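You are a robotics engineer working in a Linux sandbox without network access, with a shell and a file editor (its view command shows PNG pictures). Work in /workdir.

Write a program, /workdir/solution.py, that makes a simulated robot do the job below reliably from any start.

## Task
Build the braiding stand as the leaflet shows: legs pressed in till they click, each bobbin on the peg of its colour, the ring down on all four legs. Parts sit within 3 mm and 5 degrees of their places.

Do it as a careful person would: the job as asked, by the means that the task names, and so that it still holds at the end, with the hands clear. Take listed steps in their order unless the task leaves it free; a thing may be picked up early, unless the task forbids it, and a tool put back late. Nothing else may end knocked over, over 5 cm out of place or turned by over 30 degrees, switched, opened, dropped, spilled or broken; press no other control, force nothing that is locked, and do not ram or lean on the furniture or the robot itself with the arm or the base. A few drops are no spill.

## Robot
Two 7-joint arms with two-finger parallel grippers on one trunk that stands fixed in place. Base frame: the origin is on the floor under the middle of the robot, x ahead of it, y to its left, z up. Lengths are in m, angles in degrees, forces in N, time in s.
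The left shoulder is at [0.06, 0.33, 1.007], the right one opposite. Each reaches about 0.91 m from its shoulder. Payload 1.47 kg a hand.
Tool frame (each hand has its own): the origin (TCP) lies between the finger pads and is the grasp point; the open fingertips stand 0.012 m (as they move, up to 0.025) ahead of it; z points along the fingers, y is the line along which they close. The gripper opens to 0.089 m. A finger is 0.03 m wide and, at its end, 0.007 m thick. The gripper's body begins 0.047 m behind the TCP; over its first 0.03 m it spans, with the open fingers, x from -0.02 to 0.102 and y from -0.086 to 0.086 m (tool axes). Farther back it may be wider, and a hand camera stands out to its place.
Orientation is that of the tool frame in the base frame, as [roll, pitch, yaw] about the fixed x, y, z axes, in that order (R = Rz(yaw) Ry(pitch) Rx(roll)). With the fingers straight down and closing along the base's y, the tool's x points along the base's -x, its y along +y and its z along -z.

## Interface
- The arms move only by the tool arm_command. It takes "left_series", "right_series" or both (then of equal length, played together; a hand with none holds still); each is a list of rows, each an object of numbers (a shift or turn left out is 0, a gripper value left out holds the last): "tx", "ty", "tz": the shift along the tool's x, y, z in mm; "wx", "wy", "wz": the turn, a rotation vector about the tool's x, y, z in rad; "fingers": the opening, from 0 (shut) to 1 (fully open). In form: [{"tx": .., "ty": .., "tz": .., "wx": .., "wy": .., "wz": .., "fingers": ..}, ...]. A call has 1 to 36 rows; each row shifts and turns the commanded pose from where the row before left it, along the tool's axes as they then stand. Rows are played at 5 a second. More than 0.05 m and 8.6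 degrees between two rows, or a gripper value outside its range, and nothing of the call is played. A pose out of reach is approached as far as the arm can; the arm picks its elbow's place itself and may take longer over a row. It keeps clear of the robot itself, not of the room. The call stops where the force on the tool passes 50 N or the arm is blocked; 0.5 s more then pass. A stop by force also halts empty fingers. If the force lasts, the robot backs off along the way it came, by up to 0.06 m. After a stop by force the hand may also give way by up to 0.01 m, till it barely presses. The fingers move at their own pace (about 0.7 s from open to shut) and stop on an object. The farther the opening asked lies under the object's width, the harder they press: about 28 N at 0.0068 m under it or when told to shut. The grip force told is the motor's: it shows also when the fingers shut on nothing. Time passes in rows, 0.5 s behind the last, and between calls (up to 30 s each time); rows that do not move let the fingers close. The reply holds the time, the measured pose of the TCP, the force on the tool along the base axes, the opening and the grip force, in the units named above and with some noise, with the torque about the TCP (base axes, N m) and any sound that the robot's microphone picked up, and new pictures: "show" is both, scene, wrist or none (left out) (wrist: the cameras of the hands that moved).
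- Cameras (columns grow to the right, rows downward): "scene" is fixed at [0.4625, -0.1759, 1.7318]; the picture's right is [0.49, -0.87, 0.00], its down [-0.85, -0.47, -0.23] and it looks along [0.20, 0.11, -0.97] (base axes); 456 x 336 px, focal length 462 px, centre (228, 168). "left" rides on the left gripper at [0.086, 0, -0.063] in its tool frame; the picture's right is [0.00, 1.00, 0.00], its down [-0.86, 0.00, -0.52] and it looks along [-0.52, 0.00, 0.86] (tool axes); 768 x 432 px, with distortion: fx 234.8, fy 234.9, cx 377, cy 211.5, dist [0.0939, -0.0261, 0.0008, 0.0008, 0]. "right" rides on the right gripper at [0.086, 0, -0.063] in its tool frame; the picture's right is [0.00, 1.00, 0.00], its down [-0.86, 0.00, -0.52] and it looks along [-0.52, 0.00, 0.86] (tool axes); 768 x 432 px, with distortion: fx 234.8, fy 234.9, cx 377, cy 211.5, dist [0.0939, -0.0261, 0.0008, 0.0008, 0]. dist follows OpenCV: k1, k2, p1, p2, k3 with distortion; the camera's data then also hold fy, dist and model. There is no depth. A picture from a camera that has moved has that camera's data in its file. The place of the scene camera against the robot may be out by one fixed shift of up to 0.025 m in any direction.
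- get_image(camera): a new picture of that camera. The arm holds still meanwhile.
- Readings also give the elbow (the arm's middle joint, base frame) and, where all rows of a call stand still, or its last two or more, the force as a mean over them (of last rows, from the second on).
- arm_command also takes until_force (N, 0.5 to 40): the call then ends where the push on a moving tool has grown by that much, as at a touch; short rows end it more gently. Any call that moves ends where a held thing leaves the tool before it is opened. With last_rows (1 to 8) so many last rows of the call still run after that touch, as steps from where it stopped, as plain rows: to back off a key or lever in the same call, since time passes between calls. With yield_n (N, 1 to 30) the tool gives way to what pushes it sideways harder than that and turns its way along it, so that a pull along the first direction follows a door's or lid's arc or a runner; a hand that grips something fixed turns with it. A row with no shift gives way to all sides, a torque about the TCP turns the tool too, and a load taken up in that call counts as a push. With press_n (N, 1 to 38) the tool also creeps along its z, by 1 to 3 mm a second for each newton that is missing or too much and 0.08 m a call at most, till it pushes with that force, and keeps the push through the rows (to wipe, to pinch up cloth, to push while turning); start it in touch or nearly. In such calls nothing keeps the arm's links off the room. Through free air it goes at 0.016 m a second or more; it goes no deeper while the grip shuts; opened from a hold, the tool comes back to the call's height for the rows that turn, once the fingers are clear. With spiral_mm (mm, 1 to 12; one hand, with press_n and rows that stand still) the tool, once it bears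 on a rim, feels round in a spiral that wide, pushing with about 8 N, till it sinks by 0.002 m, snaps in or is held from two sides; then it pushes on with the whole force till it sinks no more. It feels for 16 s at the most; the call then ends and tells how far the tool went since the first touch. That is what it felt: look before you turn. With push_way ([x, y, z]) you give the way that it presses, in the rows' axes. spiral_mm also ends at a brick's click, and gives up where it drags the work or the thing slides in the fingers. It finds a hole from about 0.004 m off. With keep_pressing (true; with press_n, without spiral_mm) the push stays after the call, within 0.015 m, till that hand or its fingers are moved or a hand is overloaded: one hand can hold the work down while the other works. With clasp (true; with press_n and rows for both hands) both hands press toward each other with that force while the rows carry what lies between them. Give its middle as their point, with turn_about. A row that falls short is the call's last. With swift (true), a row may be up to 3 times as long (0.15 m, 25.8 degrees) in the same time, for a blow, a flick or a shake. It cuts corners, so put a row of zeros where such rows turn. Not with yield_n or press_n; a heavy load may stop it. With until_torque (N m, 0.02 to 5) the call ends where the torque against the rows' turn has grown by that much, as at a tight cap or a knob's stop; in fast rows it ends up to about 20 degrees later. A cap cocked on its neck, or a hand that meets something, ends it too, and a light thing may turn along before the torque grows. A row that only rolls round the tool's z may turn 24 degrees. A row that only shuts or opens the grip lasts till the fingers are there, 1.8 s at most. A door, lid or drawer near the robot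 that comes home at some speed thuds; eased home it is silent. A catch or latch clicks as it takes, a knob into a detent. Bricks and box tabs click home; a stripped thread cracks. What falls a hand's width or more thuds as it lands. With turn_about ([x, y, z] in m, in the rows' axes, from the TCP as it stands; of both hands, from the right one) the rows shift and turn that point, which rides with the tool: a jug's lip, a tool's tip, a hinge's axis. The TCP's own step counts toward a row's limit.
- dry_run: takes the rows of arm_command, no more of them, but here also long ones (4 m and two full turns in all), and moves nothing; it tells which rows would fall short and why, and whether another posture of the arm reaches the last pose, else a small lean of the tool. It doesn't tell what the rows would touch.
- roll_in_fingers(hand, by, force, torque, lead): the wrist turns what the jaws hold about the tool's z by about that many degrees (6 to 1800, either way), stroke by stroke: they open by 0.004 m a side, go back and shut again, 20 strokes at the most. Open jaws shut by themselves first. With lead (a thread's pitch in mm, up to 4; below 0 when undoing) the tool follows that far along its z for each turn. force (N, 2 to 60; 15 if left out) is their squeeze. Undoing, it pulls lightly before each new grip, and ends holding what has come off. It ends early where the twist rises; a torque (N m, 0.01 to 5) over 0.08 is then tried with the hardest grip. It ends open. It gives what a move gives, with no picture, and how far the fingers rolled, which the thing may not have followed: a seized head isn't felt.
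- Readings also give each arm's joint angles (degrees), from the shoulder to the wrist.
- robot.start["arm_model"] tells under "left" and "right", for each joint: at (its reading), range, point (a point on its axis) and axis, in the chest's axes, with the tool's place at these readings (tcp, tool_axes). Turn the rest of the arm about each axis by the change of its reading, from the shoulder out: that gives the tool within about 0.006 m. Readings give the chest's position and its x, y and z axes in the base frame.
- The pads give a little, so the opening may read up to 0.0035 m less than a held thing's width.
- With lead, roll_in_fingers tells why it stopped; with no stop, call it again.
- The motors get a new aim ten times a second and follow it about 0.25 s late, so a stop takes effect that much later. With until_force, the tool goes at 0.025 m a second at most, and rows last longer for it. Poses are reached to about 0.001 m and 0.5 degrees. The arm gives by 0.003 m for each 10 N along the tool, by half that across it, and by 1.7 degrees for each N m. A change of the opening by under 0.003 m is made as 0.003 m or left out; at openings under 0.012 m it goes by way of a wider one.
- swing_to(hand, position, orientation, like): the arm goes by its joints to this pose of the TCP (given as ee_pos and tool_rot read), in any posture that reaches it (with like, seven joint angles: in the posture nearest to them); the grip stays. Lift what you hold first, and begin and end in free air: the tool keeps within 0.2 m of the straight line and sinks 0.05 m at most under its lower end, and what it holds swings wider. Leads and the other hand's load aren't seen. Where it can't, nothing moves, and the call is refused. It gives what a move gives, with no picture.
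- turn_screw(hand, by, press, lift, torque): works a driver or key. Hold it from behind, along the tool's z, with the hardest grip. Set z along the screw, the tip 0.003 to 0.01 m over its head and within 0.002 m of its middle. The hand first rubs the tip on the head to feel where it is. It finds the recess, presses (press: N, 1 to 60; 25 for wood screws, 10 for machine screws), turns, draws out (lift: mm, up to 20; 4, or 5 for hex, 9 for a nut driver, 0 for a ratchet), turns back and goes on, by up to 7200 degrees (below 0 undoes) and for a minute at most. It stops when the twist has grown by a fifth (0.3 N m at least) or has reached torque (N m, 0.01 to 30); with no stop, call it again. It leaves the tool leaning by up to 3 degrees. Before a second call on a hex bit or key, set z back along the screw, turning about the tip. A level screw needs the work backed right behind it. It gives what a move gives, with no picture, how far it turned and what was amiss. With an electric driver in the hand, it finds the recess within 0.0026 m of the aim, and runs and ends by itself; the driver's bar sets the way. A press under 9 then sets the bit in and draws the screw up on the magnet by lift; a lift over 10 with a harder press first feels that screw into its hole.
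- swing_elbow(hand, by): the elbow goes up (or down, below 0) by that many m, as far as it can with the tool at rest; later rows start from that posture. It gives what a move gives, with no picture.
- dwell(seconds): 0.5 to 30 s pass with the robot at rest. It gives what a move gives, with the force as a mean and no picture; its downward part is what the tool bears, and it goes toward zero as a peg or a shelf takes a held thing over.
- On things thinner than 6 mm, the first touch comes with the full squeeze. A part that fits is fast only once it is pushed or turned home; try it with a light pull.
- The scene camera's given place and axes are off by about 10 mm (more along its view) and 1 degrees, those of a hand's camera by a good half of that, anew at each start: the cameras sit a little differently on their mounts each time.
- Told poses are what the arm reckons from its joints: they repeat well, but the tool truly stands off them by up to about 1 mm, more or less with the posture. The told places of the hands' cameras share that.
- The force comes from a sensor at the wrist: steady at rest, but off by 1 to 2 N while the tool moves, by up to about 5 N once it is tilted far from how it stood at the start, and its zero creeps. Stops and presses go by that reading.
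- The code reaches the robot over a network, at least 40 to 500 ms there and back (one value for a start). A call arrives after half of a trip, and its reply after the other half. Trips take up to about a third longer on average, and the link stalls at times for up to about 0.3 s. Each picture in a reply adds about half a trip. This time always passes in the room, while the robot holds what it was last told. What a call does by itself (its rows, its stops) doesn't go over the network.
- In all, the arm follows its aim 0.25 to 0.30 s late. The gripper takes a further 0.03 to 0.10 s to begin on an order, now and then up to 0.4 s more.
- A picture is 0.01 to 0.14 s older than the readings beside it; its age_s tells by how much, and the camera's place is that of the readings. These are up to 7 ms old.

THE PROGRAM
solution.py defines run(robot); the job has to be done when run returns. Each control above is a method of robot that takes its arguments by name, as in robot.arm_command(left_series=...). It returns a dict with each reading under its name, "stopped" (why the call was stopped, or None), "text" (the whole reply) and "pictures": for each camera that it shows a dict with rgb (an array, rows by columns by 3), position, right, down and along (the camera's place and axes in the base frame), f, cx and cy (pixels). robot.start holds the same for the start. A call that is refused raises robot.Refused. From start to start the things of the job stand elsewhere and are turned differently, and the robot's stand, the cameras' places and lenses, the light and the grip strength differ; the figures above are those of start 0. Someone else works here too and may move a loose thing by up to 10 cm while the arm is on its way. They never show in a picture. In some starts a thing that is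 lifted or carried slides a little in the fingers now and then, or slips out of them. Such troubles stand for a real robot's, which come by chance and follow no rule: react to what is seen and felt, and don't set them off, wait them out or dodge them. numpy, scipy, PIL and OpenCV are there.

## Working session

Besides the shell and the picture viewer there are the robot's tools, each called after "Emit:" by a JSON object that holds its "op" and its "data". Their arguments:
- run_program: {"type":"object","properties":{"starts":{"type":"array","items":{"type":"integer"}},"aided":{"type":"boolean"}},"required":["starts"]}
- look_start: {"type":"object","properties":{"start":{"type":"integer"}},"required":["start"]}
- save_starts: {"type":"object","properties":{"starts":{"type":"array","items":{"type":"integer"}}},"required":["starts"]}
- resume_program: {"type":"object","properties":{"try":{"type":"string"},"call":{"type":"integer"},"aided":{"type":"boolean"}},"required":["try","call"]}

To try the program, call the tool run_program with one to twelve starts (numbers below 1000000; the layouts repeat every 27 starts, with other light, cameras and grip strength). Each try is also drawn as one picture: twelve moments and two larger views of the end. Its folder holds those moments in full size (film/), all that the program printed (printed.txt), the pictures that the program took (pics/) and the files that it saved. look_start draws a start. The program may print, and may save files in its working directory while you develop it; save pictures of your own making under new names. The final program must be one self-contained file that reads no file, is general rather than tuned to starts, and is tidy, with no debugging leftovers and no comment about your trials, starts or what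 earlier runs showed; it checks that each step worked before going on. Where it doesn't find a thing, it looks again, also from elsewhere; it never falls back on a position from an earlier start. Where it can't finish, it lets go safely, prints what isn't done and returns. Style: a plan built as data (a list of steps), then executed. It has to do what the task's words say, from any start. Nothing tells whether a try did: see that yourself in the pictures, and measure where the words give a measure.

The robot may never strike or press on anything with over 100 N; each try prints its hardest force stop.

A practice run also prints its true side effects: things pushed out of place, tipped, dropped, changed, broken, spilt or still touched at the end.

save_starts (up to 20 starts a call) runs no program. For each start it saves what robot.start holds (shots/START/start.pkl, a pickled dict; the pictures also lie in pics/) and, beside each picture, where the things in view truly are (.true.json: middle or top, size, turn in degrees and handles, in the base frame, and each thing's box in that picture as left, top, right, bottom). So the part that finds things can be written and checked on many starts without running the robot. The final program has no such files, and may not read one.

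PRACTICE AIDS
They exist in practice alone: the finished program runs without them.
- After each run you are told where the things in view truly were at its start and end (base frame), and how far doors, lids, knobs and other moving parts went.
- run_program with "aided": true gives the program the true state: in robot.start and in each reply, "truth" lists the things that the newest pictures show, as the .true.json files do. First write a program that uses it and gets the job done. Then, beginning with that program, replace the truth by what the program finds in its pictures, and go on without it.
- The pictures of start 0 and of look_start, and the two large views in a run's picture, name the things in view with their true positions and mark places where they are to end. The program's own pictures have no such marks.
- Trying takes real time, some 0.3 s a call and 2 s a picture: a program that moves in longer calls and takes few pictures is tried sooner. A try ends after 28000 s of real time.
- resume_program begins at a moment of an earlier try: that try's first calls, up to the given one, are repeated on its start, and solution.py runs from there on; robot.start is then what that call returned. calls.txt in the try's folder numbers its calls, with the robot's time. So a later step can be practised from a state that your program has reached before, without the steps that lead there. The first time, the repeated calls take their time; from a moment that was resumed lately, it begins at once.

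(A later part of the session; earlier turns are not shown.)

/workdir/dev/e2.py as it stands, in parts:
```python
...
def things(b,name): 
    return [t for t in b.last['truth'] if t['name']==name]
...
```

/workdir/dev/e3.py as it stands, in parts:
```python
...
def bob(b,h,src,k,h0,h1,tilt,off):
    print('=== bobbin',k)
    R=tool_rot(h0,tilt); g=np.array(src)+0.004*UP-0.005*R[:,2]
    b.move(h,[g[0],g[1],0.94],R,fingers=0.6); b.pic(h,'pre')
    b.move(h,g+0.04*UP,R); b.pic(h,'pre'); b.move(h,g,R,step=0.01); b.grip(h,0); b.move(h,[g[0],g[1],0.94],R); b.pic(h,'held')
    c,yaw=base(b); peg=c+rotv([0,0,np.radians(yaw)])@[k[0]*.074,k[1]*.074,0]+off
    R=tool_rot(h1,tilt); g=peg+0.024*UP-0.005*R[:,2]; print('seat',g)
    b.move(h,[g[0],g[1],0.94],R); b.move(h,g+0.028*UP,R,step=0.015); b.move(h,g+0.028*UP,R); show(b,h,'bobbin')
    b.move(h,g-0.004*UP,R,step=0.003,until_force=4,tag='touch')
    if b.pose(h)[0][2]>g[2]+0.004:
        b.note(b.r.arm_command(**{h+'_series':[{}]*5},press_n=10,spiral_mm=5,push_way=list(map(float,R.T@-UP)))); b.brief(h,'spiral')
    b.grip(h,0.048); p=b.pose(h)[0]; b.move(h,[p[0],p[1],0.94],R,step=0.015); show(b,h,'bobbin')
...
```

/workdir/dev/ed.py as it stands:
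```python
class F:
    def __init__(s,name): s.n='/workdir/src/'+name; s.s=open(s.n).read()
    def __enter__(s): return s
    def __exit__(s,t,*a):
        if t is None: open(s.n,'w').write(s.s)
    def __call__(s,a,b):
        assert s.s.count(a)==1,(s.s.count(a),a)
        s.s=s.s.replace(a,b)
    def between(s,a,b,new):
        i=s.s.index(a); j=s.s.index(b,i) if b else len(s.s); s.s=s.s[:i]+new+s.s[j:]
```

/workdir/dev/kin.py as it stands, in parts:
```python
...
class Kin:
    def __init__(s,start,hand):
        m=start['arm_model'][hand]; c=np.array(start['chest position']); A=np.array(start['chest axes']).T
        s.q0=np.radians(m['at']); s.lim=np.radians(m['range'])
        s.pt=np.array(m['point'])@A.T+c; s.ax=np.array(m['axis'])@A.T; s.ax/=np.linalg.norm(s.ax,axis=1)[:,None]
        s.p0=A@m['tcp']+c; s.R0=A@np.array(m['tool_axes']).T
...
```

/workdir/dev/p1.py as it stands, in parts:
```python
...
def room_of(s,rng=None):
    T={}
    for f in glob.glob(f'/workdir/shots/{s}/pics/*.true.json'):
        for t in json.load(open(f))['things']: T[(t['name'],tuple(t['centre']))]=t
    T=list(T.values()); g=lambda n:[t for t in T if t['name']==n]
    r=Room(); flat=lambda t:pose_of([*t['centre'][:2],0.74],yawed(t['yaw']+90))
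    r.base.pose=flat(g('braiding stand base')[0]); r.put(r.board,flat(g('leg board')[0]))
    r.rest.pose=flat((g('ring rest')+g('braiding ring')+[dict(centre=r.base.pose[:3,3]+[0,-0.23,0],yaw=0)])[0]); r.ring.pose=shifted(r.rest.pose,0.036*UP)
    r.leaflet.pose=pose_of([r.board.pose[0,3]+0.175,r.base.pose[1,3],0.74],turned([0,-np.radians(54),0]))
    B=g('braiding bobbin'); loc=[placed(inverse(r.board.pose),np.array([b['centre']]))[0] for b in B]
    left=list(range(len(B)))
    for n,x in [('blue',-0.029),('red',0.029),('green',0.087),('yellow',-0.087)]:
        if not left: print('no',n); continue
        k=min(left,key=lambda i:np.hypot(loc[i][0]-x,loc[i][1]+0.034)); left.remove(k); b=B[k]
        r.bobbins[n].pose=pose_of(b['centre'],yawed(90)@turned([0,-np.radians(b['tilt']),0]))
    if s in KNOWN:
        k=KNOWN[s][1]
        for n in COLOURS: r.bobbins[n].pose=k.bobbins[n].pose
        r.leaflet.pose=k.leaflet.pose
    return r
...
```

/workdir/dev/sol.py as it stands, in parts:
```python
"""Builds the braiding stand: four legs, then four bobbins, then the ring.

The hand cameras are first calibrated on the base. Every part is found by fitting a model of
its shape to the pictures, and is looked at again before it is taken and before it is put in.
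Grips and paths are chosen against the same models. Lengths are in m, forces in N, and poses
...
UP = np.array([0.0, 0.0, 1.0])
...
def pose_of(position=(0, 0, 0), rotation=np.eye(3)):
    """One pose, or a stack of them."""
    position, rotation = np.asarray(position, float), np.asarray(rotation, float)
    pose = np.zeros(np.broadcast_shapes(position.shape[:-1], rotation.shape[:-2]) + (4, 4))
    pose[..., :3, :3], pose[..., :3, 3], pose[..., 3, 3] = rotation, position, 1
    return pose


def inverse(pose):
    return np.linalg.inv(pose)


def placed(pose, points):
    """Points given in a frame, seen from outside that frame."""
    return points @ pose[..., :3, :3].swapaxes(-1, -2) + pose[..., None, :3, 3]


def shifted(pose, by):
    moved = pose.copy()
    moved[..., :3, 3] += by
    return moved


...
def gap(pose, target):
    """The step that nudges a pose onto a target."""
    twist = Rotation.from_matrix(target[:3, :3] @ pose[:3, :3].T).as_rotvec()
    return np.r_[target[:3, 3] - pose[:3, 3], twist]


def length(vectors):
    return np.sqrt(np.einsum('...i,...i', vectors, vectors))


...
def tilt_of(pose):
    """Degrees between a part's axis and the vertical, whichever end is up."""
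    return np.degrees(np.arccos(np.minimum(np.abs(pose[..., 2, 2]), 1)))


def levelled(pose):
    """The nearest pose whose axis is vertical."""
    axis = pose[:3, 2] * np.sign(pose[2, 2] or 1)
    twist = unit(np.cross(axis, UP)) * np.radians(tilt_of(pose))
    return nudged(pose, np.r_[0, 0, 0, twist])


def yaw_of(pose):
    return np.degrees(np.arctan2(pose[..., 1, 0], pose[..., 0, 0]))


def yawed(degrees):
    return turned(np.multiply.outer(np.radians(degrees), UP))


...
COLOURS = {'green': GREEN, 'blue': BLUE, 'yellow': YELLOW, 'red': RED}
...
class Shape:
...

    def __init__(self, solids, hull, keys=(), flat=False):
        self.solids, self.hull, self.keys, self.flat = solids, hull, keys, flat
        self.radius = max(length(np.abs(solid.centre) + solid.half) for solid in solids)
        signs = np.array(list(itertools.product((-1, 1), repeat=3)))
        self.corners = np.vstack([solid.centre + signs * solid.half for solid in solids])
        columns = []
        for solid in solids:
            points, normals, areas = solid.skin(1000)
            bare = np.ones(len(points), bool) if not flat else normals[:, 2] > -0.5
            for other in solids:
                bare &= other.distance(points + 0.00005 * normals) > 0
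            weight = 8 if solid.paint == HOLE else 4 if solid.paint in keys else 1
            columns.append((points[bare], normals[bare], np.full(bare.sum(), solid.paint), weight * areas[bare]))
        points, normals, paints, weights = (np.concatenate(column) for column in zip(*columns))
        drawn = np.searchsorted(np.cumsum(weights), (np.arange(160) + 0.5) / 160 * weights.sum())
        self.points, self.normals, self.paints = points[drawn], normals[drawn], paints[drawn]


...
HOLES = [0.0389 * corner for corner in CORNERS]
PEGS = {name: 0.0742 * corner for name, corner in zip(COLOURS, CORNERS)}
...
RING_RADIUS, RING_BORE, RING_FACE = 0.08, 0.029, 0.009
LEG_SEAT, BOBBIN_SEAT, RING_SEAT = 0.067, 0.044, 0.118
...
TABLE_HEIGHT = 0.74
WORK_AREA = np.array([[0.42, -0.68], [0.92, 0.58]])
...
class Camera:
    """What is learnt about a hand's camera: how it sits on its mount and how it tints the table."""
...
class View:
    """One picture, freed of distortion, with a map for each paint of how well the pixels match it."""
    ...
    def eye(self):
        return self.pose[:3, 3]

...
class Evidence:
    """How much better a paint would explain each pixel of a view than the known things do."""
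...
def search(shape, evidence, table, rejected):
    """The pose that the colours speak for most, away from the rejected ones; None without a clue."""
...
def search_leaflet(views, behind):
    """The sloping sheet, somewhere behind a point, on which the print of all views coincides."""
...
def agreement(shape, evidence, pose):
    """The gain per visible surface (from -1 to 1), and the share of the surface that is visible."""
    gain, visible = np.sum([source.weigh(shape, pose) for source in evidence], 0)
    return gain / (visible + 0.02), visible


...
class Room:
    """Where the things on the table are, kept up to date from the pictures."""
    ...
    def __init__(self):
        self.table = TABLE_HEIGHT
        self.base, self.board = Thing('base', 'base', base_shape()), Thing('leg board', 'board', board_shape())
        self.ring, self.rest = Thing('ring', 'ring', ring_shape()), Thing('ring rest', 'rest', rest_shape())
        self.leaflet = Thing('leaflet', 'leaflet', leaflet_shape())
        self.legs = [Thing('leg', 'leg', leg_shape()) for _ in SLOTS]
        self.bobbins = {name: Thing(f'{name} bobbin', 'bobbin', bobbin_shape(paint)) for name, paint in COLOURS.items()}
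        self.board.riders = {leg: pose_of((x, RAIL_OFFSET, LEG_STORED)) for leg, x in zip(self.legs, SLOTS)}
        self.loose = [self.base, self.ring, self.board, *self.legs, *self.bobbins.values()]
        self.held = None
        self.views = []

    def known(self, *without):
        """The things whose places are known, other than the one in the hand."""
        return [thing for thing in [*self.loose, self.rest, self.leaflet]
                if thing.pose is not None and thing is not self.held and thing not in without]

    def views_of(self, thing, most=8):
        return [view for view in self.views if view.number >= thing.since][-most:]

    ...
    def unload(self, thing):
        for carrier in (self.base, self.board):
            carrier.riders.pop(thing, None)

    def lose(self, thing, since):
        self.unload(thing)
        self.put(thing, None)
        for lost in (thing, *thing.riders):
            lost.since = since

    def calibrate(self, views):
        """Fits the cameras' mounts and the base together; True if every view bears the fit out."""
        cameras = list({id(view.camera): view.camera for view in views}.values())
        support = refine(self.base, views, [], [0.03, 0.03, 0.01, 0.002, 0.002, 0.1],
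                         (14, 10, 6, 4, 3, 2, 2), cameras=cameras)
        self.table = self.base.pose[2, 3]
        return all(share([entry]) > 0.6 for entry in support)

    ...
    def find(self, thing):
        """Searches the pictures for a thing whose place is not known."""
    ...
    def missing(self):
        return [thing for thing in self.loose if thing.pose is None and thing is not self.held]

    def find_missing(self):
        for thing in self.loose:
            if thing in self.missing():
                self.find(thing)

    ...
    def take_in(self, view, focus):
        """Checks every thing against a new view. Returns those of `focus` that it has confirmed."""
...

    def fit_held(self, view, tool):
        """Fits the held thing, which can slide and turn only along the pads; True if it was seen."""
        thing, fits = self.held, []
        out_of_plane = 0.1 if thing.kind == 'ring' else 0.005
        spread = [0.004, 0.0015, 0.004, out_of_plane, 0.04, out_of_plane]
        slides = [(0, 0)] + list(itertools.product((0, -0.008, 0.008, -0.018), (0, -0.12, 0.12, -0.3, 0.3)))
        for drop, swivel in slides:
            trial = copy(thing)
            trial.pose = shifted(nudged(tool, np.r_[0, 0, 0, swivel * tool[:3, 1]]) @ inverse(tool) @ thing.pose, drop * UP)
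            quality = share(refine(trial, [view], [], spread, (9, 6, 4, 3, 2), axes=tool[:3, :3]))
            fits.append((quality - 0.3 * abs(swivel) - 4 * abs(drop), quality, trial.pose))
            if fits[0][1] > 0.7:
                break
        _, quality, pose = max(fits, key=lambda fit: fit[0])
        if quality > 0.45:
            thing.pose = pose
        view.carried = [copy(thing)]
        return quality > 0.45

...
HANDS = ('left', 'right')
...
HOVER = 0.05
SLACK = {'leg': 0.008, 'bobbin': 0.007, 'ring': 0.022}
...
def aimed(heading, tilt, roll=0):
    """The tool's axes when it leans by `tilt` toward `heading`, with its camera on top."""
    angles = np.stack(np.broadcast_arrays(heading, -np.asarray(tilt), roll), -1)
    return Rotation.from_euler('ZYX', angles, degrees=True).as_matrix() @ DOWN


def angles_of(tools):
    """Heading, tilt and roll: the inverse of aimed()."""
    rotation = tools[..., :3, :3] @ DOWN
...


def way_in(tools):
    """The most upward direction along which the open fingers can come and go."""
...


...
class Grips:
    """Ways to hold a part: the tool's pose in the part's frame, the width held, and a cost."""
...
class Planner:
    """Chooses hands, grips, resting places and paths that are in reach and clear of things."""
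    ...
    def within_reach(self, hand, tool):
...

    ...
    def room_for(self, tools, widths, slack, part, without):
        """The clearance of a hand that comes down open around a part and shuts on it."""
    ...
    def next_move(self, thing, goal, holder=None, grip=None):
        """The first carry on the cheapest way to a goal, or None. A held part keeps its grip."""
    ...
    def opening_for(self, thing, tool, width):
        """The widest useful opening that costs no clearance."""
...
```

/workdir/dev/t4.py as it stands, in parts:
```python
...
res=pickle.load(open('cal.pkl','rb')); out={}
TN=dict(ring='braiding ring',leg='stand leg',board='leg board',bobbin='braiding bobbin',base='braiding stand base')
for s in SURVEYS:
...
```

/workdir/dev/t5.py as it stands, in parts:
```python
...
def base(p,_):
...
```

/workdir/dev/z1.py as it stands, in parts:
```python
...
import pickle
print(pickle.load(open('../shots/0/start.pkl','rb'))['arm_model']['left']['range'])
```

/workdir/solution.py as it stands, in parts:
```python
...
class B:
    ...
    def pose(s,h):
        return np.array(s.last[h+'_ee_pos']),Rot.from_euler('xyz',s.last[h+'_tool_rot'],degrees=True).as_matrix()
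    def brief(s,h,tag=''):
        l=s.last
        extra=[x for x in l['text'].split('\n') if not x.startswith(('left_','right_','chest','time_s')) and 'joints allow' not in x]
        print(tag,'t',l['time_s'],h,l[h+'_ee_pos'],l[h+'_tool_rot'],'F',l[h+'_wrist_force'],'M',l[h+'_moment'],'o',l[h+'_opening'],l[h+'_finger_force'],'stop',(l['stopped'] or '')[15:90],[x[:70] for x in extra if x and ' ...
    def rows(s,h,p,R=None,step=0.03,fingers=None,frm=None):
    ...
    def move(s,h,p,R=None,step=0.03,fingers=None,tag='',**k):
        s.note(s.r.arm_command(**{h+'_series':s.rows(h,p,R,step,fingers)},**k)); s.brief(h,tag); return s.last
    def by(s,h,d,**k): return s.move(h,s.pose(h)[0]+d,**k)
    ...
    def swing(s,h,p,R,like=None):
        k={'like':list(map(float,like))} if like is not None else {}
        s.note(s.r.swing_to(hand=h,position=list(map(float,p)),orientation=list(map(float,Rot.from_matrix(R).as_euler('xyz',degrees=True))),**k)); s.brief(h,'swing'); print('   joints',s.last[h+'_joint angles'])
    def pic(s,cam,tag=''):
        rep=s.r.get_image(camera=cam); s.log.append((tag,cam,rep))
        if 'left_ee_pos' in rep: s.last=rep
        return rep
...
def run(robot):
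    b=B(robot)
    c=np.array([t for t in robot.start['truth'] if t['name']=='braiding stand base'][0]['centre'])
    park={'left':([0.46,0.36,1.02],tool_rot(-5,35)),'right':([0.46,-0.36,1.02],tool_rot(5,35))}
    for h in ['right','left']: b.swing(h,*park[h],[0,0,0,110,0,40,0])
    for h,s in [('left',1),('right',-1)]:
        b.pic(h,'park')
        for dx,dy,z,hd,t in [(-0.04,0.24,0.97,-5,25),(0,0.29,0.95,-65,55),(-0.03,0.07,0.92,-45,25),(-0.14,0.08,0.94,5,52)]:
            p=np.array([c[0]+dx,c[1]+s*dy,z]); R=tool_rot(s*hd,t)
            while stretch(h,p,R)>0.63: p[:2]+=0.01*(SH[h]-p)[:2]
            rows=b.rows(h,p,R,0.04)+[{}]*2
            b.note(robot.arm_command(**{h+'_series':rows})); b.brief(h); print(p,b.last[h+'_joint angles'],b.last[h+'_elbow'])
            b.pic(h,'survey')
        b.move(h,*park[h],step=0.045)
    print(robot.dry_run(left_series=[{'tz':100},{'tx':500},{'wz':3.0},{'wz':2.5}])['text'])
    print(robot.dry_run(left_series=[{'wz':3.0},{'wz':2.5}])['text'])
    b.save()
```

```bash
cd /workdir/src; cat > e_arms.py <<'E'


# ---------------------------------------------------------------------------------- the arms

class Mishap(Exception):
    """Something went otherwise than planned; the step can be tried again."""


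class Arms:
    """The robot's controls, in terms of poses."""

    WIDEST = 0.0887
    MOST_ROWS = 36

    def __init__(self, robot):
        self.robot, self.readings = robot, robot.start
        self.clicks = 0
        chest = pose_of(robot.start['chest position'], np.transpose(robot.start['chest axes']))
        self.shoulders = {hand: placed(chest, np.array(robot.start['arm_model'][hand]['point']))[0] for hand in HANDS}

    def pose(self, hand):
        rotation = Rotation.from_euler('xyz', self.readings[hand + '_tool_rot'], degrees=True)
        return pose_of(self.readings[hand + '_ee_pos'], rotation.as_matrix())

    def opening(self, hand):
        return self.readings[hand + '_opening']

    def joints(self, hand):
        return np.array(self.readings[hand + '_joint angles'])

    def act(self, control, **arguments):
        """Calls a control that moves; returns why it was stopped, if it was."""
        try:
            self.readings = control(**arguments)
        except self.robot.Refused as refusal:
            raise Mishap(f'the robot refused: {refusal}') from None
        self.clicks += any('snap' in line or 'click' in line
                           for line in self.readings['text'].splitlines() if line.startswith('heard'))
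        return self.readings['stopped']

    def rows(self, hand, poses):
        rows = []
        for before, after in zip([self.pose(hand), *poses], poses):
            step = gap(np.eye(4), inverse(before) @ after) * np.repeat([1000, 1], 3)
            rows.append(dict(zip(('tx', 'ty', 'tz', 'wx', 'wy', 'wz'), step.tolist())))
        return rows

    def follow(self, hand, poses, opening=None, **options):
        """Moves through poses and comes to rest; returns why it was stopped, if it was."""
        rows = self.rows(hand, poses) + [{}]
        if opening is not None:
            rows[0]['fingers'] = min(opening / self.WIDEST, 1.0)
        for first in range(0, len(rows), self.MOST_ROWS):
            stopped = self.act(self.robot.arm_command, **{hand + '_series': rows[first:first + self.MOST_ROWS]}, **options)
            if stopped:
                return stopped
        return None

    def can_follow(self, hand, poses):
        few = [poses[int(k)] for k in np.linspace(0, len(poses) - 1, min(len(poses), self.MOST_ROWS)).round()]
        try:
            return 'fall short' not in self.robot.dry_run(**{hand + '_series': self.rows(hand, few)})['text']
        except self.robot.Refused:
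            return False

    def fingers(self, hand, opening):
        self.follow(hand, [], opening)

    def swing(self, hand, pose, like):
        orientation = Rotation.from_matrix(pose[:3, :3]).as_euler('xyz', degrees=True)
        return self.act(self.robot.swing_to, hand=hand, position=pose[:3, 3].tolist(),
                        orientation=orientation.tolist(), like=list(like))

    def feel_in(self, hand, force, width):
        """Presses straight down and feels round in a spiral till the held part sinks in."""
        self.act(self.robot.arm_command, **{hand + '_series': [{}] * 5}, press_n=force, spiral_mm=width,
                 push_way=(-self.pose(hand)[2, :3]).tolist())

    def yielded(self, tool, force):
        """The pose to aim for so that the arm, which gives, pushes straight down with a force."""
        return shifted(tool, -0.00015 * force * (UP + tool[2, 2] * tool[:3, 2]))
E
cat > f_build.py <<'E'


# ----------------------------------------------------------------------------------- the job

@dataclass(eq=False)
class Seat:
    """A place on the base: the part for it, its pose there, and how far it slides in."""
    name: str
    kind: str
    pose: np.ndarray
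    depth: float
    colour: str = None


LEG_SEATS = [Seat(f'the leg by the {name} peg', 'leg', pose_of((*at, LEG_SEAT)), 0.0155) for name, at in zip(COLOURS, HOLES)]
BOBBIN_SEATS = [Seat(f'the {name} bobbin', 'bobbin', pose_of((*at, BOBBIN_SEAT)), 0.022, name) for name, at in PEGS.items()]
RING_SEATS = [Seat('the ring', 'ring', pose_of((0, 0, RING_SEAT)), 0.015)]

# Poses of the left hand, mirrored for the right one, as (x, y, z above the table, heading, tilt).
# PARK is in the base frame; the viewpoints are reckoned from the stand's base.
PARK, PARK_JOINTS = (0.46, 0.36, 0.28, -5, 35), (0, 0, 0, 110, 0, 40, 0)
WIDE_VIEWS = [(-0.04, 0.24, 0.23, -5, 25), (0, 0.29, 0.21, -65, 55)]
CLOSE_VIEWS = [(-0.03, 0.07, 0.18, -45, 25), (-0.14, 0.08, 0.2, 5, 52)]
SPARE_VIEWS = [(0.06, 0.1, 0.22, -20, 40), (0.02, 0.4, 0.23, 0, 35), (-0.17, 0.25, 0.21, 0, 22), (-0.15, 0, 0.2, -30, 20)]


class Builder:
    """Carries out the steps of the plan."""

    def __init__(self, robot):
        self.robot, self.arms, self.room = robot, Arms(robot), Room()
        self.planner = Planner(self.room, self.arms.shoulders)
        self.cameras = {hand: Camera(np.eye(4)) for hand in HANDS}
        self.pictures = 0
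        self.middle = WORK_AREA.mean(0)
        self.parked = {}  # the joint angles of each hand that is parked
        self.holder, self.grip = None, None
        self.clicked, self.presses = set(), {}

    # ---- moving

    def pose_for(self, hand, spec, origin=(0, 0)):
        x, y, z, heading, tilt = spec
        side = 1 if hand == 'left' else -1
        pose = pose_of((origin[0] + x, origin[1] + side * y, self.room.table + z), aimed(side * heading, tilt))
        return self.planner.within_reach(hand, pose)

    def move(self, hand, poses, opening=None, **options):
        """Follows poses and makes sure that what the hand held is still in it."""
        stopped = self.arms.follow(hand, poses, opening, **options)
        self.check_hold()
        return stopped

    def straight(self, hand, pose, step=0.02, **options):
        return self.move(hand, self.planner.line(hand, self.arms.pose(hand), pose, step), **options)

    def check_hold(self):
        thing = self.room.held
        if thing is None:
            return
        thing.pose = self.arms.pose(self.holder) @ inverse(self.grip.poses[0])
        if self.arms.opening(self.holder) < self.grip.widths[0] - 0.008 or 'leaves' in (self.arms.readings['stopped'] or ''):
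            hand = self.holder
            self.holder = self.grip = self.room.held = None
            self.room.lose(thing, self.pictures)
            self.arms.fingers(hand, self.arms.opening(hand) + 0.03)
            raise Mishap(f'the {thing.name} has slipped out of the fingers')

    def path_to(self, hand, pose, opening=None):
        grip = self.grip.poses[0] if hand == self.holder else None
        return self.planner.path(hand, self.arms.pose(hand), pose, max(opening or 0, self.arms.opening(hand)), grip)

    def travel(self, hand, pose, opening=None):
        """Goes over everything to a pose, or to a free place above it."""
        path = self.path_to(hand, pose, opening)
        self.parked.pop(hand, None)
        rise = [step for step in path if length(step[:2, 3] - self.arms.pose(hand)[:2, 3]) < 0.002][:-1]
        if opening is not None and rise and self.move(hand, rise):
            raise Mishap('the hand was stopped as it rose')
        if self.move(hand, path[len(rise):] if opening is not None else path, opening):
            raise Mishap('the hand was stopped on its way')

    def park(self, hand):
        """Takes a hand out of the way and gives its arm the usual posture."""
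        if hand in self.parked:
            return
        pose, here = self.pose_for(hand, PARK), self.arms.pose(hand)
        clear = here[0, 3] < pose[0, 3] + 0.15 and here[2, 3] > pose[2, 3] - 0.05
        if not clear:
            if not self.arms.can_follow(hand, self.path_to(hand, pose)):
                pose[:3, :3] = here[:3, :3]
            self.travel(hand, self.planner.within_reach(hand, pose))
        if self.arms.swing(hand, self.pose_for(hand, PARK), PARK_JOINTS):
            raise Mishap('the arm was stopped on its way back')
        self.check_hold()
        self.parked[hand] = True

    def make_way_for(self, hand):
        self.park(HANDS[hand == 'left'])

    def park_both(self):
        try:
            self.park('right')
        except Mishap:
            self.park('left')
        for hand in HANDS:
            self.park(hand)

    def come_down(self, hand, hover, focus, opening=None):
        """Travels to a pose, looking first if it has to come down among things. Returns what the last look confirmed."""
        self.travel(hand, hover, opening)
        if self.arms.pose(hand)[2, 3] > hover[2, 3] + 0.03:
            self.look(hand, focus)
        if length(self.arms.pose(hand)[:3, 3] - hover[:3, 3]) > 0.004 and self.straight(hand, hover, until_force=6):
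            raise Mishap('the hand touched something on its way down')
        return self.look(hand, focus)

    # ---- looking

    def snap(self, hand):
        picture = self.robot.get_image(camera=hand)['pictures'][hand]
        view = View(picture, self.cameras[hand], self.arms.pose(hand), self.arms.opening(hand), self.pictures)
        self.pictures += 1
        if hand == self.holder:
            self.room.fit_held(view, self.arms.pose(hand))
            self.grip.poses[0] = inverse(self.room.held.pose) @ self.arms.pose(hand)
        elif self.holder:
            view.carried = [copy(self.room.held)]
        return view

    def look(self, hand, focus=()):
        """Checks the things against a new picture; a mishap if one of `focus` has gone."""
        confirmed = self.room.take_in(self.snap(hand), focus)
        for thing in focus:
            if thing.pose is None:
                raise Mishap(f'the {thing.name} is not where it was')
        return confirmed

    def visit(self, hand, spec):
        """Takes a hand to a viewpoint, and tells whether it can get there."""
        self.make_way_for(hand)
        pose = self.pose_for(hand, spec, self.middle)
        if not self.arms.can_follow(hand, self.path_to(hand, pose)):
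            self.park(hand)
            if not self.arms.can_follow(hand, self.path_to(hand, pose)):
                return False
        self.travel(hand, pose, None if hand == self.holder else self.arms.WIDEST)
        return True

    def survey(self):
        """Finds the base, calibrates both cameras on it, and then finds everything else."""
        room = self.room

        def sight_base(views):
            evidence = [Evidence(view, []) for view in views]
            pose = search(room.base.shape, evidence, room.table, [])
            return pose if pose is not None and agreement(room.base.shape, evidence, pose)[0] > 0.3 else None

        room.base.pose, room.table = None, TABLE_HEIGHT
        self.cameras = {hand: Camera(np.eye(4)) for hand in HANDS}
        self.park_both()
        pose = sight_base([self.snap(hand) for hand in HANDS])
        if pose is not None:
            self.middle = pose[:2, 3]
        views = [self.snap(hand) for hand in HANDS[::-1] for spec in WIDE_VIEWS + CLOSE_VIEWS if self.visit(hand, spec)]
        room.base.pose = sight_base(views)
        if room.base.pose is None or not room.calibrate(views):
            raise Mishap('the views do not agree on the base')
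        room.views, self.middle = views, room.base.pose[:2, 3]
        room.leaflet.pose = search_leaflet(views, room.base.pose[:3, 3])
        room.find_missing()

    def hunt(self, needed):
        """Looks for what is missing, from one viewpoint after another; a mishap if it is needed and not found."""
        room = self.room
        lost = [thing for thing in room.missing() if thing in needed or not (self.holder or thing.given_up)]
        if self.holder:
            stations = [(hand, None) for hand in HANDS if hand != self.holder] + [(self.holder, spec) for spec in WIDE_VIEWS + SPARE_VIEWS]
        else:
            hands = sorted(HANDS, key=lambda hand: hand in self.parked)
            stations = [(hand, spec) for specs in (CLOSE_VIEWS + WIDE_VIEWS, SPARE_VIEWS) for hand in hands for spec in specs]
        for hand, spec in [(None, None)] + stations:
            if hand and (spec is None or self.visit(hand, spec)):
                self.look(hand)
            lost = [thing for thing in lost if thing.pose is None and not room.find(thing)]
            if not lost:
                return
        for thing in lost:
            thing.given_up = True
        if set(lost) & set(needed):
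            raise Mishap(f'the {lost[0].name} is not to be found')

    # ---- handling

    def choose(self, things, goal):
        """The best next move for any of some things, checked with the robot for reach."""
        self.planner.banned = []
        for _ in range(12):
            options = [(self.planner.next_move(thing, goal, self.holder, self.grip), thing) for thing in things]
            options = [(move, thing) for move, thing in options if move]
            if not options:
                break
            move, thing = min(options, key=lambda option: option[0].cost)
            hand, here = move.hand, self.arms.pose(move.hand)
            self.make_way_for(hand)
            over_take, over_put = (shifted(tool, HOVER * UP) for tool in (move.take, move.put))
            there = [] if self.holder else self.planner.line(hand, here, over_take) + [move.take, over_take]
            onward = self.planner.line(hand, there[-1] if there else here, over_put) + [move.put]
            if self.arms.can_follow(hand, there + onward):
                return move, thing
            if hand not in self.parked and not self.holder:
                self.park(hand)
            else:
                self.planner.banned.append((hand, move.take if there and not self.arms.can_follow(hand, there) else move.put))
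        raise Mishap(f'there is no way to bring the {things[0].name} to its place')

    def take(self, move, thing):
        """Picks a thing up, after a close look at it."""
        hand, grip = move.hand, inverse(thing.pose) @ move.take
        opening = self.planner.opening_for(thing, move.take, move.width)
        self.come_down(hand, shifted(move.take, 0.07 * way_in(move.take)), [thing], opening)
        tool = thing.pose @ grip
        room = self.planner.room_for(tool[None], [move.width], opening - move.width, None, [thing])[0]
        if length(tool[:3, 3] - move.take[:3, 3]) > 0.008 or room < 0:
            raise Mishap(f'the {thing.name} lies otherwise than it seemed to')
        self.straight(hand, shifted(tool, 0.06 * way_in(tool)))
        stopped = self.straight(hand, tool, until_force=6)
        if stopped and length(self.arms.pose(hand)[:3, 3] - tool[:3, 3]) > 0.003:
            self.retreat(hand)
            self.room.lose(thing, self.pictures)
            raise Mishap(f'the fingers were stopped on the way to the {thing.name}')
        self.arms.fingers(hand, 0)
        if abs(self.arms.opening(hand) - move.width) > (0.008 if thing.kind == 'ring' else 0.003):
            self.arms.fingers(hand, opening)
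            self.retreat(hand)
            self.room.lose(thing, self.pictures)
            raise Mishap(f'the fingers have missed the {thing.name}')
        self.room.unload(thing)
        self.holder, self.room.held = hand, thing
        self.grip = Grips(grip[None], np.array([self.arms.opening(hand)]), np.zeros(1))
        lifts = [shifted(self.arms.pose(hand), height * UP) for height in (0.003, 0.008, 0.016, 0.028, HOVER)]
        self.move(hand, lifts)

    def retreat(self, hand):
        tool = self.arms.pose(hand)
        self.move(hand, [self.planner.within_reach(hand, shifted(tool, way * way_in(tool))) for way in (0.006, 0.02, 0.045, 0.07)])

    def height_over(self, tool):
        return self.arms.pose(self.holder)[2, 3] - tool[2, 3]

    def slide_in(self, tool, depth):
        """Lowers the held part into its hole or onto its peg, feeling for it if it bears on the rim."""
        hand = self.holder
        for _ in range(2):
            self.straight(hand, shifted(tool, (depth + 0.005) * UP))
        self.straight(hand, shifted(tool, -0.002 * UP), step=0.003, until_force=5)
        if self.height_over(tool) > depth - 0.005:
            self.arms.feel_in(hand, 14, 5)
            self.check_hold()
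        if self.height_over(tool) > depth - 0.005:
            self.retreat(hand)
            raise Mishap(f'the {self.room.held.name} has not gone in')

    def put(self, move, seat):
        """Brings the held thing to the end of a move and lets go of it."""
        room, hand, thing = self.room, self.holder, self.room.held
        anchor = room.base if move.final else room.rest if thing.kind == 'ring' else room.board
        place = inverse(anchor.pose) @ move.put @ inverse(self.grip.poses[0])
        focus = [room.base] * move.final
        if self.come_down(hand, shifted(move.put, HOVER * UP), focus) != focus:
            self.room.take_in(self.snap(HANDS[hand == 'left']), [])
        if anchor.pose is None:
            raise Mishap(f'the {anchor.name} is not where it was')
        tool = anchor.pose @ place @ self.grip.poses[0]
        change = gap(move.put, tool)
        if length(change[:3]) > 0.008 or length(change[3:]) > 0.08:
            return
        if move.final or (thing.kind == 'leg' and tilt_of(move.pose) < 1):
            clicks = self.arms.clicks
            self.slide_in(tool, seat.depth if seat else LEG_SEATS[0].depth)
            if move.final and (thing.kind == 'leg' or self.height_over(tool) > 0.002):
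                here = self.arms.pose(hand)
                self.straight(hand, self.arms.yielded(shifted(here, -self.height_over(tool) * UP), 28), 0.0015, until_force=20)
            if move.final and self.arms.clicks > clicks:
                self.clicked.add(seat)
        else:
            self.straight(hand, shifted(tool, 0.012 * UP), until_force=5)
            self.straight(hand, shifted(tool, -0.004 * UP), step=0.002, until_force=3)
        height = max(self.height_over(tool), 0)
        self.let_go()
        thing.pose = shifted(anchor.pose @ place, height * UP * move.final)
        if move.final:
            room.base.riders[thing] = inverse(room.base.pose) @ thing.pose
        self.look(hand, focus + [thing])

    def let_go(self):
        hand, thing = self.holder, self.room.held
        opening = self.grip.widths[0] + SLACK[thing.kind]
        self.holder = self.grip = self.room.held = None
        thing.since = self.pictures
        self.arms.fingers(hand, opening)
        self.retreat(hand)

    def press(self, thing, seat):
        """Presses a part home with the tips of the shut fingers."""
        top = thing.pose[:3, 3] + thing.shape.hull[0].half[2] * UP
        points = [top]
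        if thing.kind == 'ring':
            points = placed(thing.pose, 0.055 * yawed([0, 90, 180, 270])[:, :, 0]) + RING_FACE * UP
            points = points[np.argsort(-points[:, 2])]
        self.presses[seat] = self.presses.get(seat, 0) + 1
        clicks = self.arms.clicks
        for point in points:
            found = self.planner.press(thing, point)
            if found is None:
                raise Mishap(f'there is no room to press the {thing.name} home')
            hand, tool = found
            self.make_way_for(hand)
            offset = tool[:3, 3] - thing.pose[:3, 3]
            self.come_down(hand, shifted(tool, 0.03 * UP), [self.room.base, thing], 0)
            tool = pose_of(thing.pose[:3, 3] + offset, tool[:3, :3])
            self.straight(hand, shifted(tool, 0.01 * UP))
            self.straight(hand, shifted(tool, -0.008 * UP), 0.003, until_force=4)
            force = 38 if thing.kind == 'leg' else 20
            self.straight(hand, self.arms.yielded(self.arms.pose(hand), force + 25), 0.0015, until_force=force)
            self.retreat(hand)
        if self.arms.clicks > clicks:
            self.clicked.add(seat)
        thing.since = self.pictures
        self.room.base.riders[thing] = seat.pose @ pose_of(rotation=levelled(inverse(self.room.base.pose) @ thing.pose)[:3, :3])
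        self.room.put(self.room.base, self.room.base.pose)
        self.look(hand, [self.room.base, thing])

    # ---- judging

    def parts_for(self, seat):
        return {'leg': self.room.legs, 'ring': [self.room.ring]}.get(seat.kind) or [self.room.bobbins[seat.colour]]

    def misfit(self, thing, seat):
        """How far a thing is from a seat: sideways, upward, and in degrees."""
        local = inverse(self.room.base.pose @ seat.pose) @ thing.pose
        twist = abs((yaw_of(local) + 45) % 90 - 45) if seat.kind == 'ring' else 0
        return length(local[:2, 3]), local[2, 3], max(tilt_of(local), twist)

    def occupant(self, seat):
        """The part that has gone into a seat, if not yet all the way."""
        for thing in self.parts_for(seat):
            if thing in self.room.known():
                aside, above, degrees = self.misfit(thing, seat)
                if aside < 0.005 and above < seat.depth - 0.003 and degrees < 8:
                    return thing
        return None

    def is_home(self, seat):
        thing = self.occupant(seat)
        if thing is None:
            return False
        aside, above, degrees = self.misfit(thing, seat)
        presses = self.presses.get(seat, 0)
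        heard = seat.kind != 'leg' or seat in self.clicked or presses >= 2
        return heard and aside < 0.003 and above < (0.003 if presses else 0.002) and degrees < 5

    # ---- the steps

    def fill(self, seat):
        """Gets the right part into a seat, all the way."""
        room = self.room
        for _ in range(10):
            parts = self.parts_for(seat)
            self.hunt([room.base] + parts * (not self.holder))
            if self.holder:
                goal = room.base.pose @ seat.pose if room.held in parts else None
                self.put(self.choose([room.held], goal)[0], seat)
            elif self.is_home(seat):
                room.base.riders[self.occupant(seat)] = inverse(room.base.pose) @ self.occupant(seat).pose
                return
            elif self.occupant(seat):
                if self.presses.get(seat, 0) >= 3:
                    break
                self.press(self.occupant(seat), seat)
            else:
                taken = [self.occupant(other) for other in LEG_SEATS]
                self.clicked.discard(seat)
                self.take(*self.choose([part for part in parts if part not in taken], room.base.pose @ seat.pose))
        raise Mishap(f'{seat.name} is not home')

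    def inspect(self, seats):
        """Measures the seated parts from several sides and sets right what is not home."""
        for _ in range(3):
            for seat in seats:
                self.fill(seat)
            parts = [self.occupant(seat) for seat in seats]
            for hand in sorted(HANDS, key=lambda hand: hand in self.parked):
                for spec in (CLOSE_VIEWS[1], WIDE_VIEWS[1]):
                    if self.visit(hand, spec):
                        self.look(hand, [self.room.base, *parts])
            if all(self.is_home(seat) for seat in seats):
                return
        raise Mishap('not every part is home')

    def give_up(self):
        """Sets down what is held and takes the hands away."""
        for _ in range(3):
            try:
                if self.holder:
                    self.put(self.choose([self.room.held], None)[0], None)
                if not self.holder:
                    return self.park_both()
            except Mishap as mishap:
                print(f'While clearing up: {mishap}.')
        if self.holder:
            here = self.arms.pose(self.holder)
            self.arms.follow(self.holder, self.planner.line(self.holder, here, shifted(here, -0.3 * UP)), until_force=4)
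            self.let_go()


@dataclass
class Step:
    title: str
    action: callable
    arguments: tuple = ()
    tries: int = 8


PLAN = [
    Step('find the parts', Builder.survey, tries=3),
    *(Step(f'press in {seat.name}', Builder.fill, (seat,)) for seat in LEG_SEATS),
    *(Step(f'put {seat.name} on its peg', Builder.fill, (seat,)) for seat in BOBBIN_SEATS),
    Step('check the legs and the bobbins', Builder.inspect, (LEG_SEATS + BOBBIN_SEATS,)),
    *(Step(f'put {seat.name} down on the legs', Builder.fill, (seat,)) for seat in RING_SEATS),
    Step('check the whole stand', Builder.inspect, (LEG_SEATS + BOBBIN_SEATS + RING_SEATS,)),
    Step('take the hands away', Builder.park_both),
]


def attempt(builder, step):
    """Carries out a step, again after a mishap; True if it has been done."""
    for _ in range(step.tries):
        try:
            step.action(builder, *step.arguments)
            return True
        except Mishap as mishap:
            print(f'{step.title}: {mishap}.')
    return False


def run(robot):
    builder = Builder(robot)
    for number, step in enumerate(PLAN):
        if not attempt(builder, step):
            builder.give_up()
            print('Not done: ' + '; '.join(left.title for left in PLAN[number:]) + '.')
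            return
    print('The stand is built.')
E
cd ../dev; python3 - <<'E'
from ed import F
with F('a_shapes.py') as f:
    f("""        self.riders = {}""","""        self.given_up = False  # looked for from everywhere in vain
        self.riders = {}""")
with F('c_room.py') as f:
    f("""                elif there and thing in focus:
                    confirmed.append(thing)
""","""                elif there and thing in focus:
                    confirmed.append(thing)
                    if thing in self.base.riders:
                        self.base.riders[thing] = inverse(self.base.pose) @ thing.pose
""")
E
cat > trace.py <<'E'


# ===== DEV TRACE =====
import pickle as _pk, time as _tm, traceback as _tb, os as _os
np.set_printoptions(precision=1, suppress=True, linewidth=200)
_T = {'truth': {}, 'f': None, 'b': None, 'shots': []}
_TN = dict(ring='braiding ring', leg='stand leg', board='leg board', bobbin='braiding bobbin', base='braiding stand base')
def _log(*a):
    print(*a, file=_T['f'], flush=True)
def _pd(T): return '[%.4f %.4f %.4f|%.1f %.1f %.1f]' % (*T[:3, 3], *angles_of(T))
class _Proxy:
    def __init__(s, r): s._r = r; s.start = r.start; s.Refused = r.Refused; s.n = 0
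    def __getattr__(s, name):
        f = getattr(s._r, name)
        def call(**k):
            s.n += 1
            try: rep = f(**k)
            except s._r.Refused as e: _log(s.n, name, 'REFUSED', e); raise
            if name == 'get_image': _T['truth'] = rep.get('truth'); _T['pic'] = rep['pictures'][k['camera']]
            elif name == 'dry_run':
                if 'fall short' in rep['text']: _log(s.n, 'DRY', rep['text'][:260].replace('\n', ' '))
            else:
                h = k.get('hand') or ('left' if 'left_series' in k else 'right')
                T = pose_of(rep[h + '_ee_pos'], Rotation.from_euler('xyz', rep[h + '_tool_rot'], degrees=True).as_matrix())
                ex = [x for x in rep['text'].split('\n') if x.startswith(('heard', 'the ')) and 'joints allow' not in x]
                o = {a: v for a, v in k.items() if a in ('until_force', 'press_n')}
                _log(s.n, '%.0fs' % rep['time_s'], name[:5], h[0], len(k.get(h + '_series', [])), o or '', _pd(T), 'o%.1f' % (1000 * rep[h + '_opening']), 'F', np.array(rep[h + '_wrist_force']),
                     'J', np.array(rep[h + '_joint angles']).astype(int) if name != 'arm_command' or len(k[h + '_series']) > 9 and not o else '', (rep['stopped'] or '')[11:110], *[x[:90] for x in ex])
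            return rep
        return call
def _err(t):
    c = [x for x in _T['truth'] or [] if x['name'] == _TN.get(t.kind)]
    if t.pose is None: return t.name + ' LOST'
    if not c: return '%s %s t%.0f' % (t.name, t.pose[:3, 3] * 1000, tilt_of(t.pose))
    x = min(c, key=lambda x: length(x['centre'] - t.pose[:3, 3])); d = (t.pose[:3, 3] - x['centre']) * 1000
    if t.shape.flat: d[2] = (t.pose[2, 3] - 0.74) * 1000
    return '%s err%s t%.1f/%d' % (t.name, d, tilt_of(t.pose), min(x['tilt'], 180 - x['tilt'])) + (' y%.1f' % ((yaw_of(t.pose) - x['yaw'] + 45) % 90 - 45) if t.kind in ('ring', 'base') else '')
def _wrap(cls, name, before=None, after=None):
    f = getattr(cls, name)
    def g(self, *a, **k):
        if before: before(self, *a, **k)
        r = f(self, *a, **k)
        if after: after(self, r, *a, **k)
        return r
    setattr(cls, name, g)
def _state(room): return [(t.name, None if t.pose is None else t.pose.copy()) for t in [*room.loose, room.rest, room.leaflet]]
def _snap(b, v, hand):
    _T['shots'].append(dict(pic=_T['pic'], truth=_T['truth'], hand=hand, tool=b.arms.pose(hand), opening=b.arms.opening(hand), cam=copy(b.cameras[hand]), table=b.room.table,
                            held=b.room.loose.index(b.room.held) if b.room.held else None, state=_state(b.room), call=b.robot.n))
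_wrap(Builder, 'snap', after=_snap)
_wrap(Room, 'fit_held', before=lambda r, v, t: _T.update(pre=r.held.pose.copy()), after=lambda r, ok, v, t: _log('   held', v.number, ok, _err(r.held), 'chg', gap(_T['pre'], r.held.pose) * np.repeat([1000, 57.3], 3)))
_wrap(Room, 'take_in', before=lambda r, v, f: _T.update(miss=r.missing()), after=lambda r, c, v, f: _log('   look', v.number, '; '.join(('' if t in c else '?') + _err(t) for t in f), *['LOST ' + t.name for t in r.missing() if t not in _T['miss']]))
_wrap(Room, 'find', after=lambda r, ok, t: _log('   find', len(r.views_of(t)), _err(t)))
_wrap(Room, 'calibrate', after=lambda r, ok, v: _log('   calib', ok, _err(r.base), r.table, [gap(np.eye(4), c.mount) * np.repeat([1000, 57.3], 3) for c in _T['b'].cameras.values()]))
_wrap(Builder, 'choose', after=lambda b, r, *a: _log('   CHOOSE', r[1].name, r[0].hand, 'cost %.1f' % r[0].cost, 'final' if r[0].final else 'RELAY', _pd(r[0].take), _pd(r[0].put), r[0].width))
_wrap(Builder, 'slide_in', before=lambda b, t, d: _log('   slide_in', _pd(t)))
_wrap(Builder, 'press', before=lambda b, t, s: _log('   PRESS', s.name, np.array(b.misfit(t, s)) * [1000, 1000, 1], s in b.clicked))
_wrap(Builder, '__init__', after=lambda b, *a: _T.update(b=b))
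_attempt, _run = attempt, run
def attempt(b, step):
    _log('==', step.title); ok = _attempt(b, step)
    if step.action.__name__ == 'inspect' and b.room.base.pose is not None:
        _log('   misfits', *[np.array(b.misfit(b.occupant(s), s)) * [1000, 1000, 1] for s in step.arguments[0] if b.occupant(s)], 'clicked', len(b.clicked))
    return ok
_init = Mishap.__init__
Mishap.__init__ = lambda s, m: (_init(s, m), _log('   MISHAP', m))[0]
def run(robot):
    _T['f'] = open('trace.txt', 'w'); t = _tm.time()
    try: _run(_Proxy(robot))
    except Exception: _log(_tb.format_exc()); print(_tb.format_exc()[-700:])
    _log('real', _tm.time() - t, 'cpu', _tm.process_time())
    for s in _T['shots']: s['pic'] = {k: v for k, v in s['pic'].items() if k != 'rgb'}; s['cam'] = (s['cam'].mount, s['cam'].tint)
    _pk.dump(_T['shots'], open('shots.pkl', 'wb'))
E
cat > mk.sh <<'E'
#!/bin/sh
cd /workdir; cat src/[a-z]_*.py > dev/sol.py
if [ "$1" = final ]; then cp dev/sol.py solution.py; else cat dev/sol.py dev/trace.py > solution.py; fi
python3 -c "import solution" && wc -l dev/sol.py
E
chmod +x mk.sh; ./mk.sh
```

```text
1663 dev/sol.py
```

Emit:
{"op": "run_program", "data": {"starts": [2], "aided": true}}

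```text
start 2: the program ran to its end; ended at 366 s after 211 calls; force stops 0; side effects: none; picture: runs/008_start2/film.png
truly, at the start (base frame, m): braiding stand base middle [0.686, -0.099, 0.763], turned -81.0 degrees; braiding bobbin middle [0.689, 0.086, 0.771], turned 10.0 degrees; braiding bobbin middle [0.506, -0.062, 0.76], turned 83.0 degrees; braiding bobbin middle [0.747, 0.086, 0.771], turned 60.0 degrees; braiding bobbin middle [0.631, 0.086, 0.771], turned -40.0 degrees; braiding ring middle [0.631, -0.364, 0.776], turned -82.0 degrees; stand leg middle [0.573, 0.156, 0.813], turned -90.0 degrees; stand leg middle [0.631, 0.156, 0.813], turned -90.0 degrees; stand leg middle [0.689, 0.156, 0.813], turned -90.0 degrees; stand leg middle [0.747, 0.156, 0.813], turned -90.0 degrees; leg board middle [0.66, 0.12, 0.755], turned -90.0 degrees; spool pack middle [0.572, 0.425, 0.759], turned -95.0 degrees; spool pack middle [0.66, 0.425, 0.759], turned -84.0 degrees; spool pack middle [0.572, 0.519, 0.759], turned -86.0 degrees; mat middle [0.66, 0.472, 0.742], turned -90.0 degrees; clasp tin middle [0.748, 0.425, 0.756], turned -90.0 degrees
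truly, at the end (base frame, m): braiding stand base middle [0.686, -0.099, 0.763], turned -81.0 degrees; braiding bobbin middle [0.7, 0.119, 0.771], turned 26.0 degrees; braiding bobbin middle [0.506, -0.062, 0.76], turned 83.0 degrees; braiding bobbin middle [0.758, 0.129, 0.771], turned 71.0 degrees; braiding bobbin middle [0.644, 0.107, 0.771], turned -29.0 degrees; braiding ring middle [0.631, -0.364, 0.776], turned -82.0 degrees; stand leg middle [0.731, -0.131, 0.807], turned -120.0 degrees; stand leg middle [0.719, -0.054, 0.808], turned -113.0 degrees; stand leg middle [0.654, -0.143, 0.808], turned -114.0 degrees; stand leg middle [0.799, 0.144, 0.76], turned -133.0 degrees; leg board middle [0.666, 0.147, 0.755], turned -79.0 degrees; clasp tin middle [0.748, 0.425, 0.756], turned -90.0 degrees; spool pack middle [0.66, 0.425, 0.759], turned -84.0 degrees; leaflet middle [0.937, -0.073, 0.873], turned -93.0 degrees; ring rest middle [0.631, -0.364, 0.753], turned -82.0 degrees; calculator middle [0.3, -0.58, 0.81], turned 174.0 degrees
press in the leg by the red peg: the hand touched something on its way down.
press in the leg by the red peg: the hand touched something on its way down.
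press in the leg by the red peg: the hand touched something on its way down.
press in the leg by the red peg: the hand touched something on its way down.
press in the leg by the red peg: the hand touched something on its way down.
press in the leg by the red peg: the hand touched something on its way down.
press in the leg by the red peg: the hand touched something on its way down.
press in the leg by the red peg: the hand touched something on its way down.
While clearing up: the leg has not gone in.
Not done: press in the leg by the red peg; put the green bobbin on its peg; put the blue bobbin on its peg; put the yellow bobbin on its peg; put the red bobbin on its peg; check the legs and the bobbins; put the ring down on the legs; check the whole stand; take the hands away.
```

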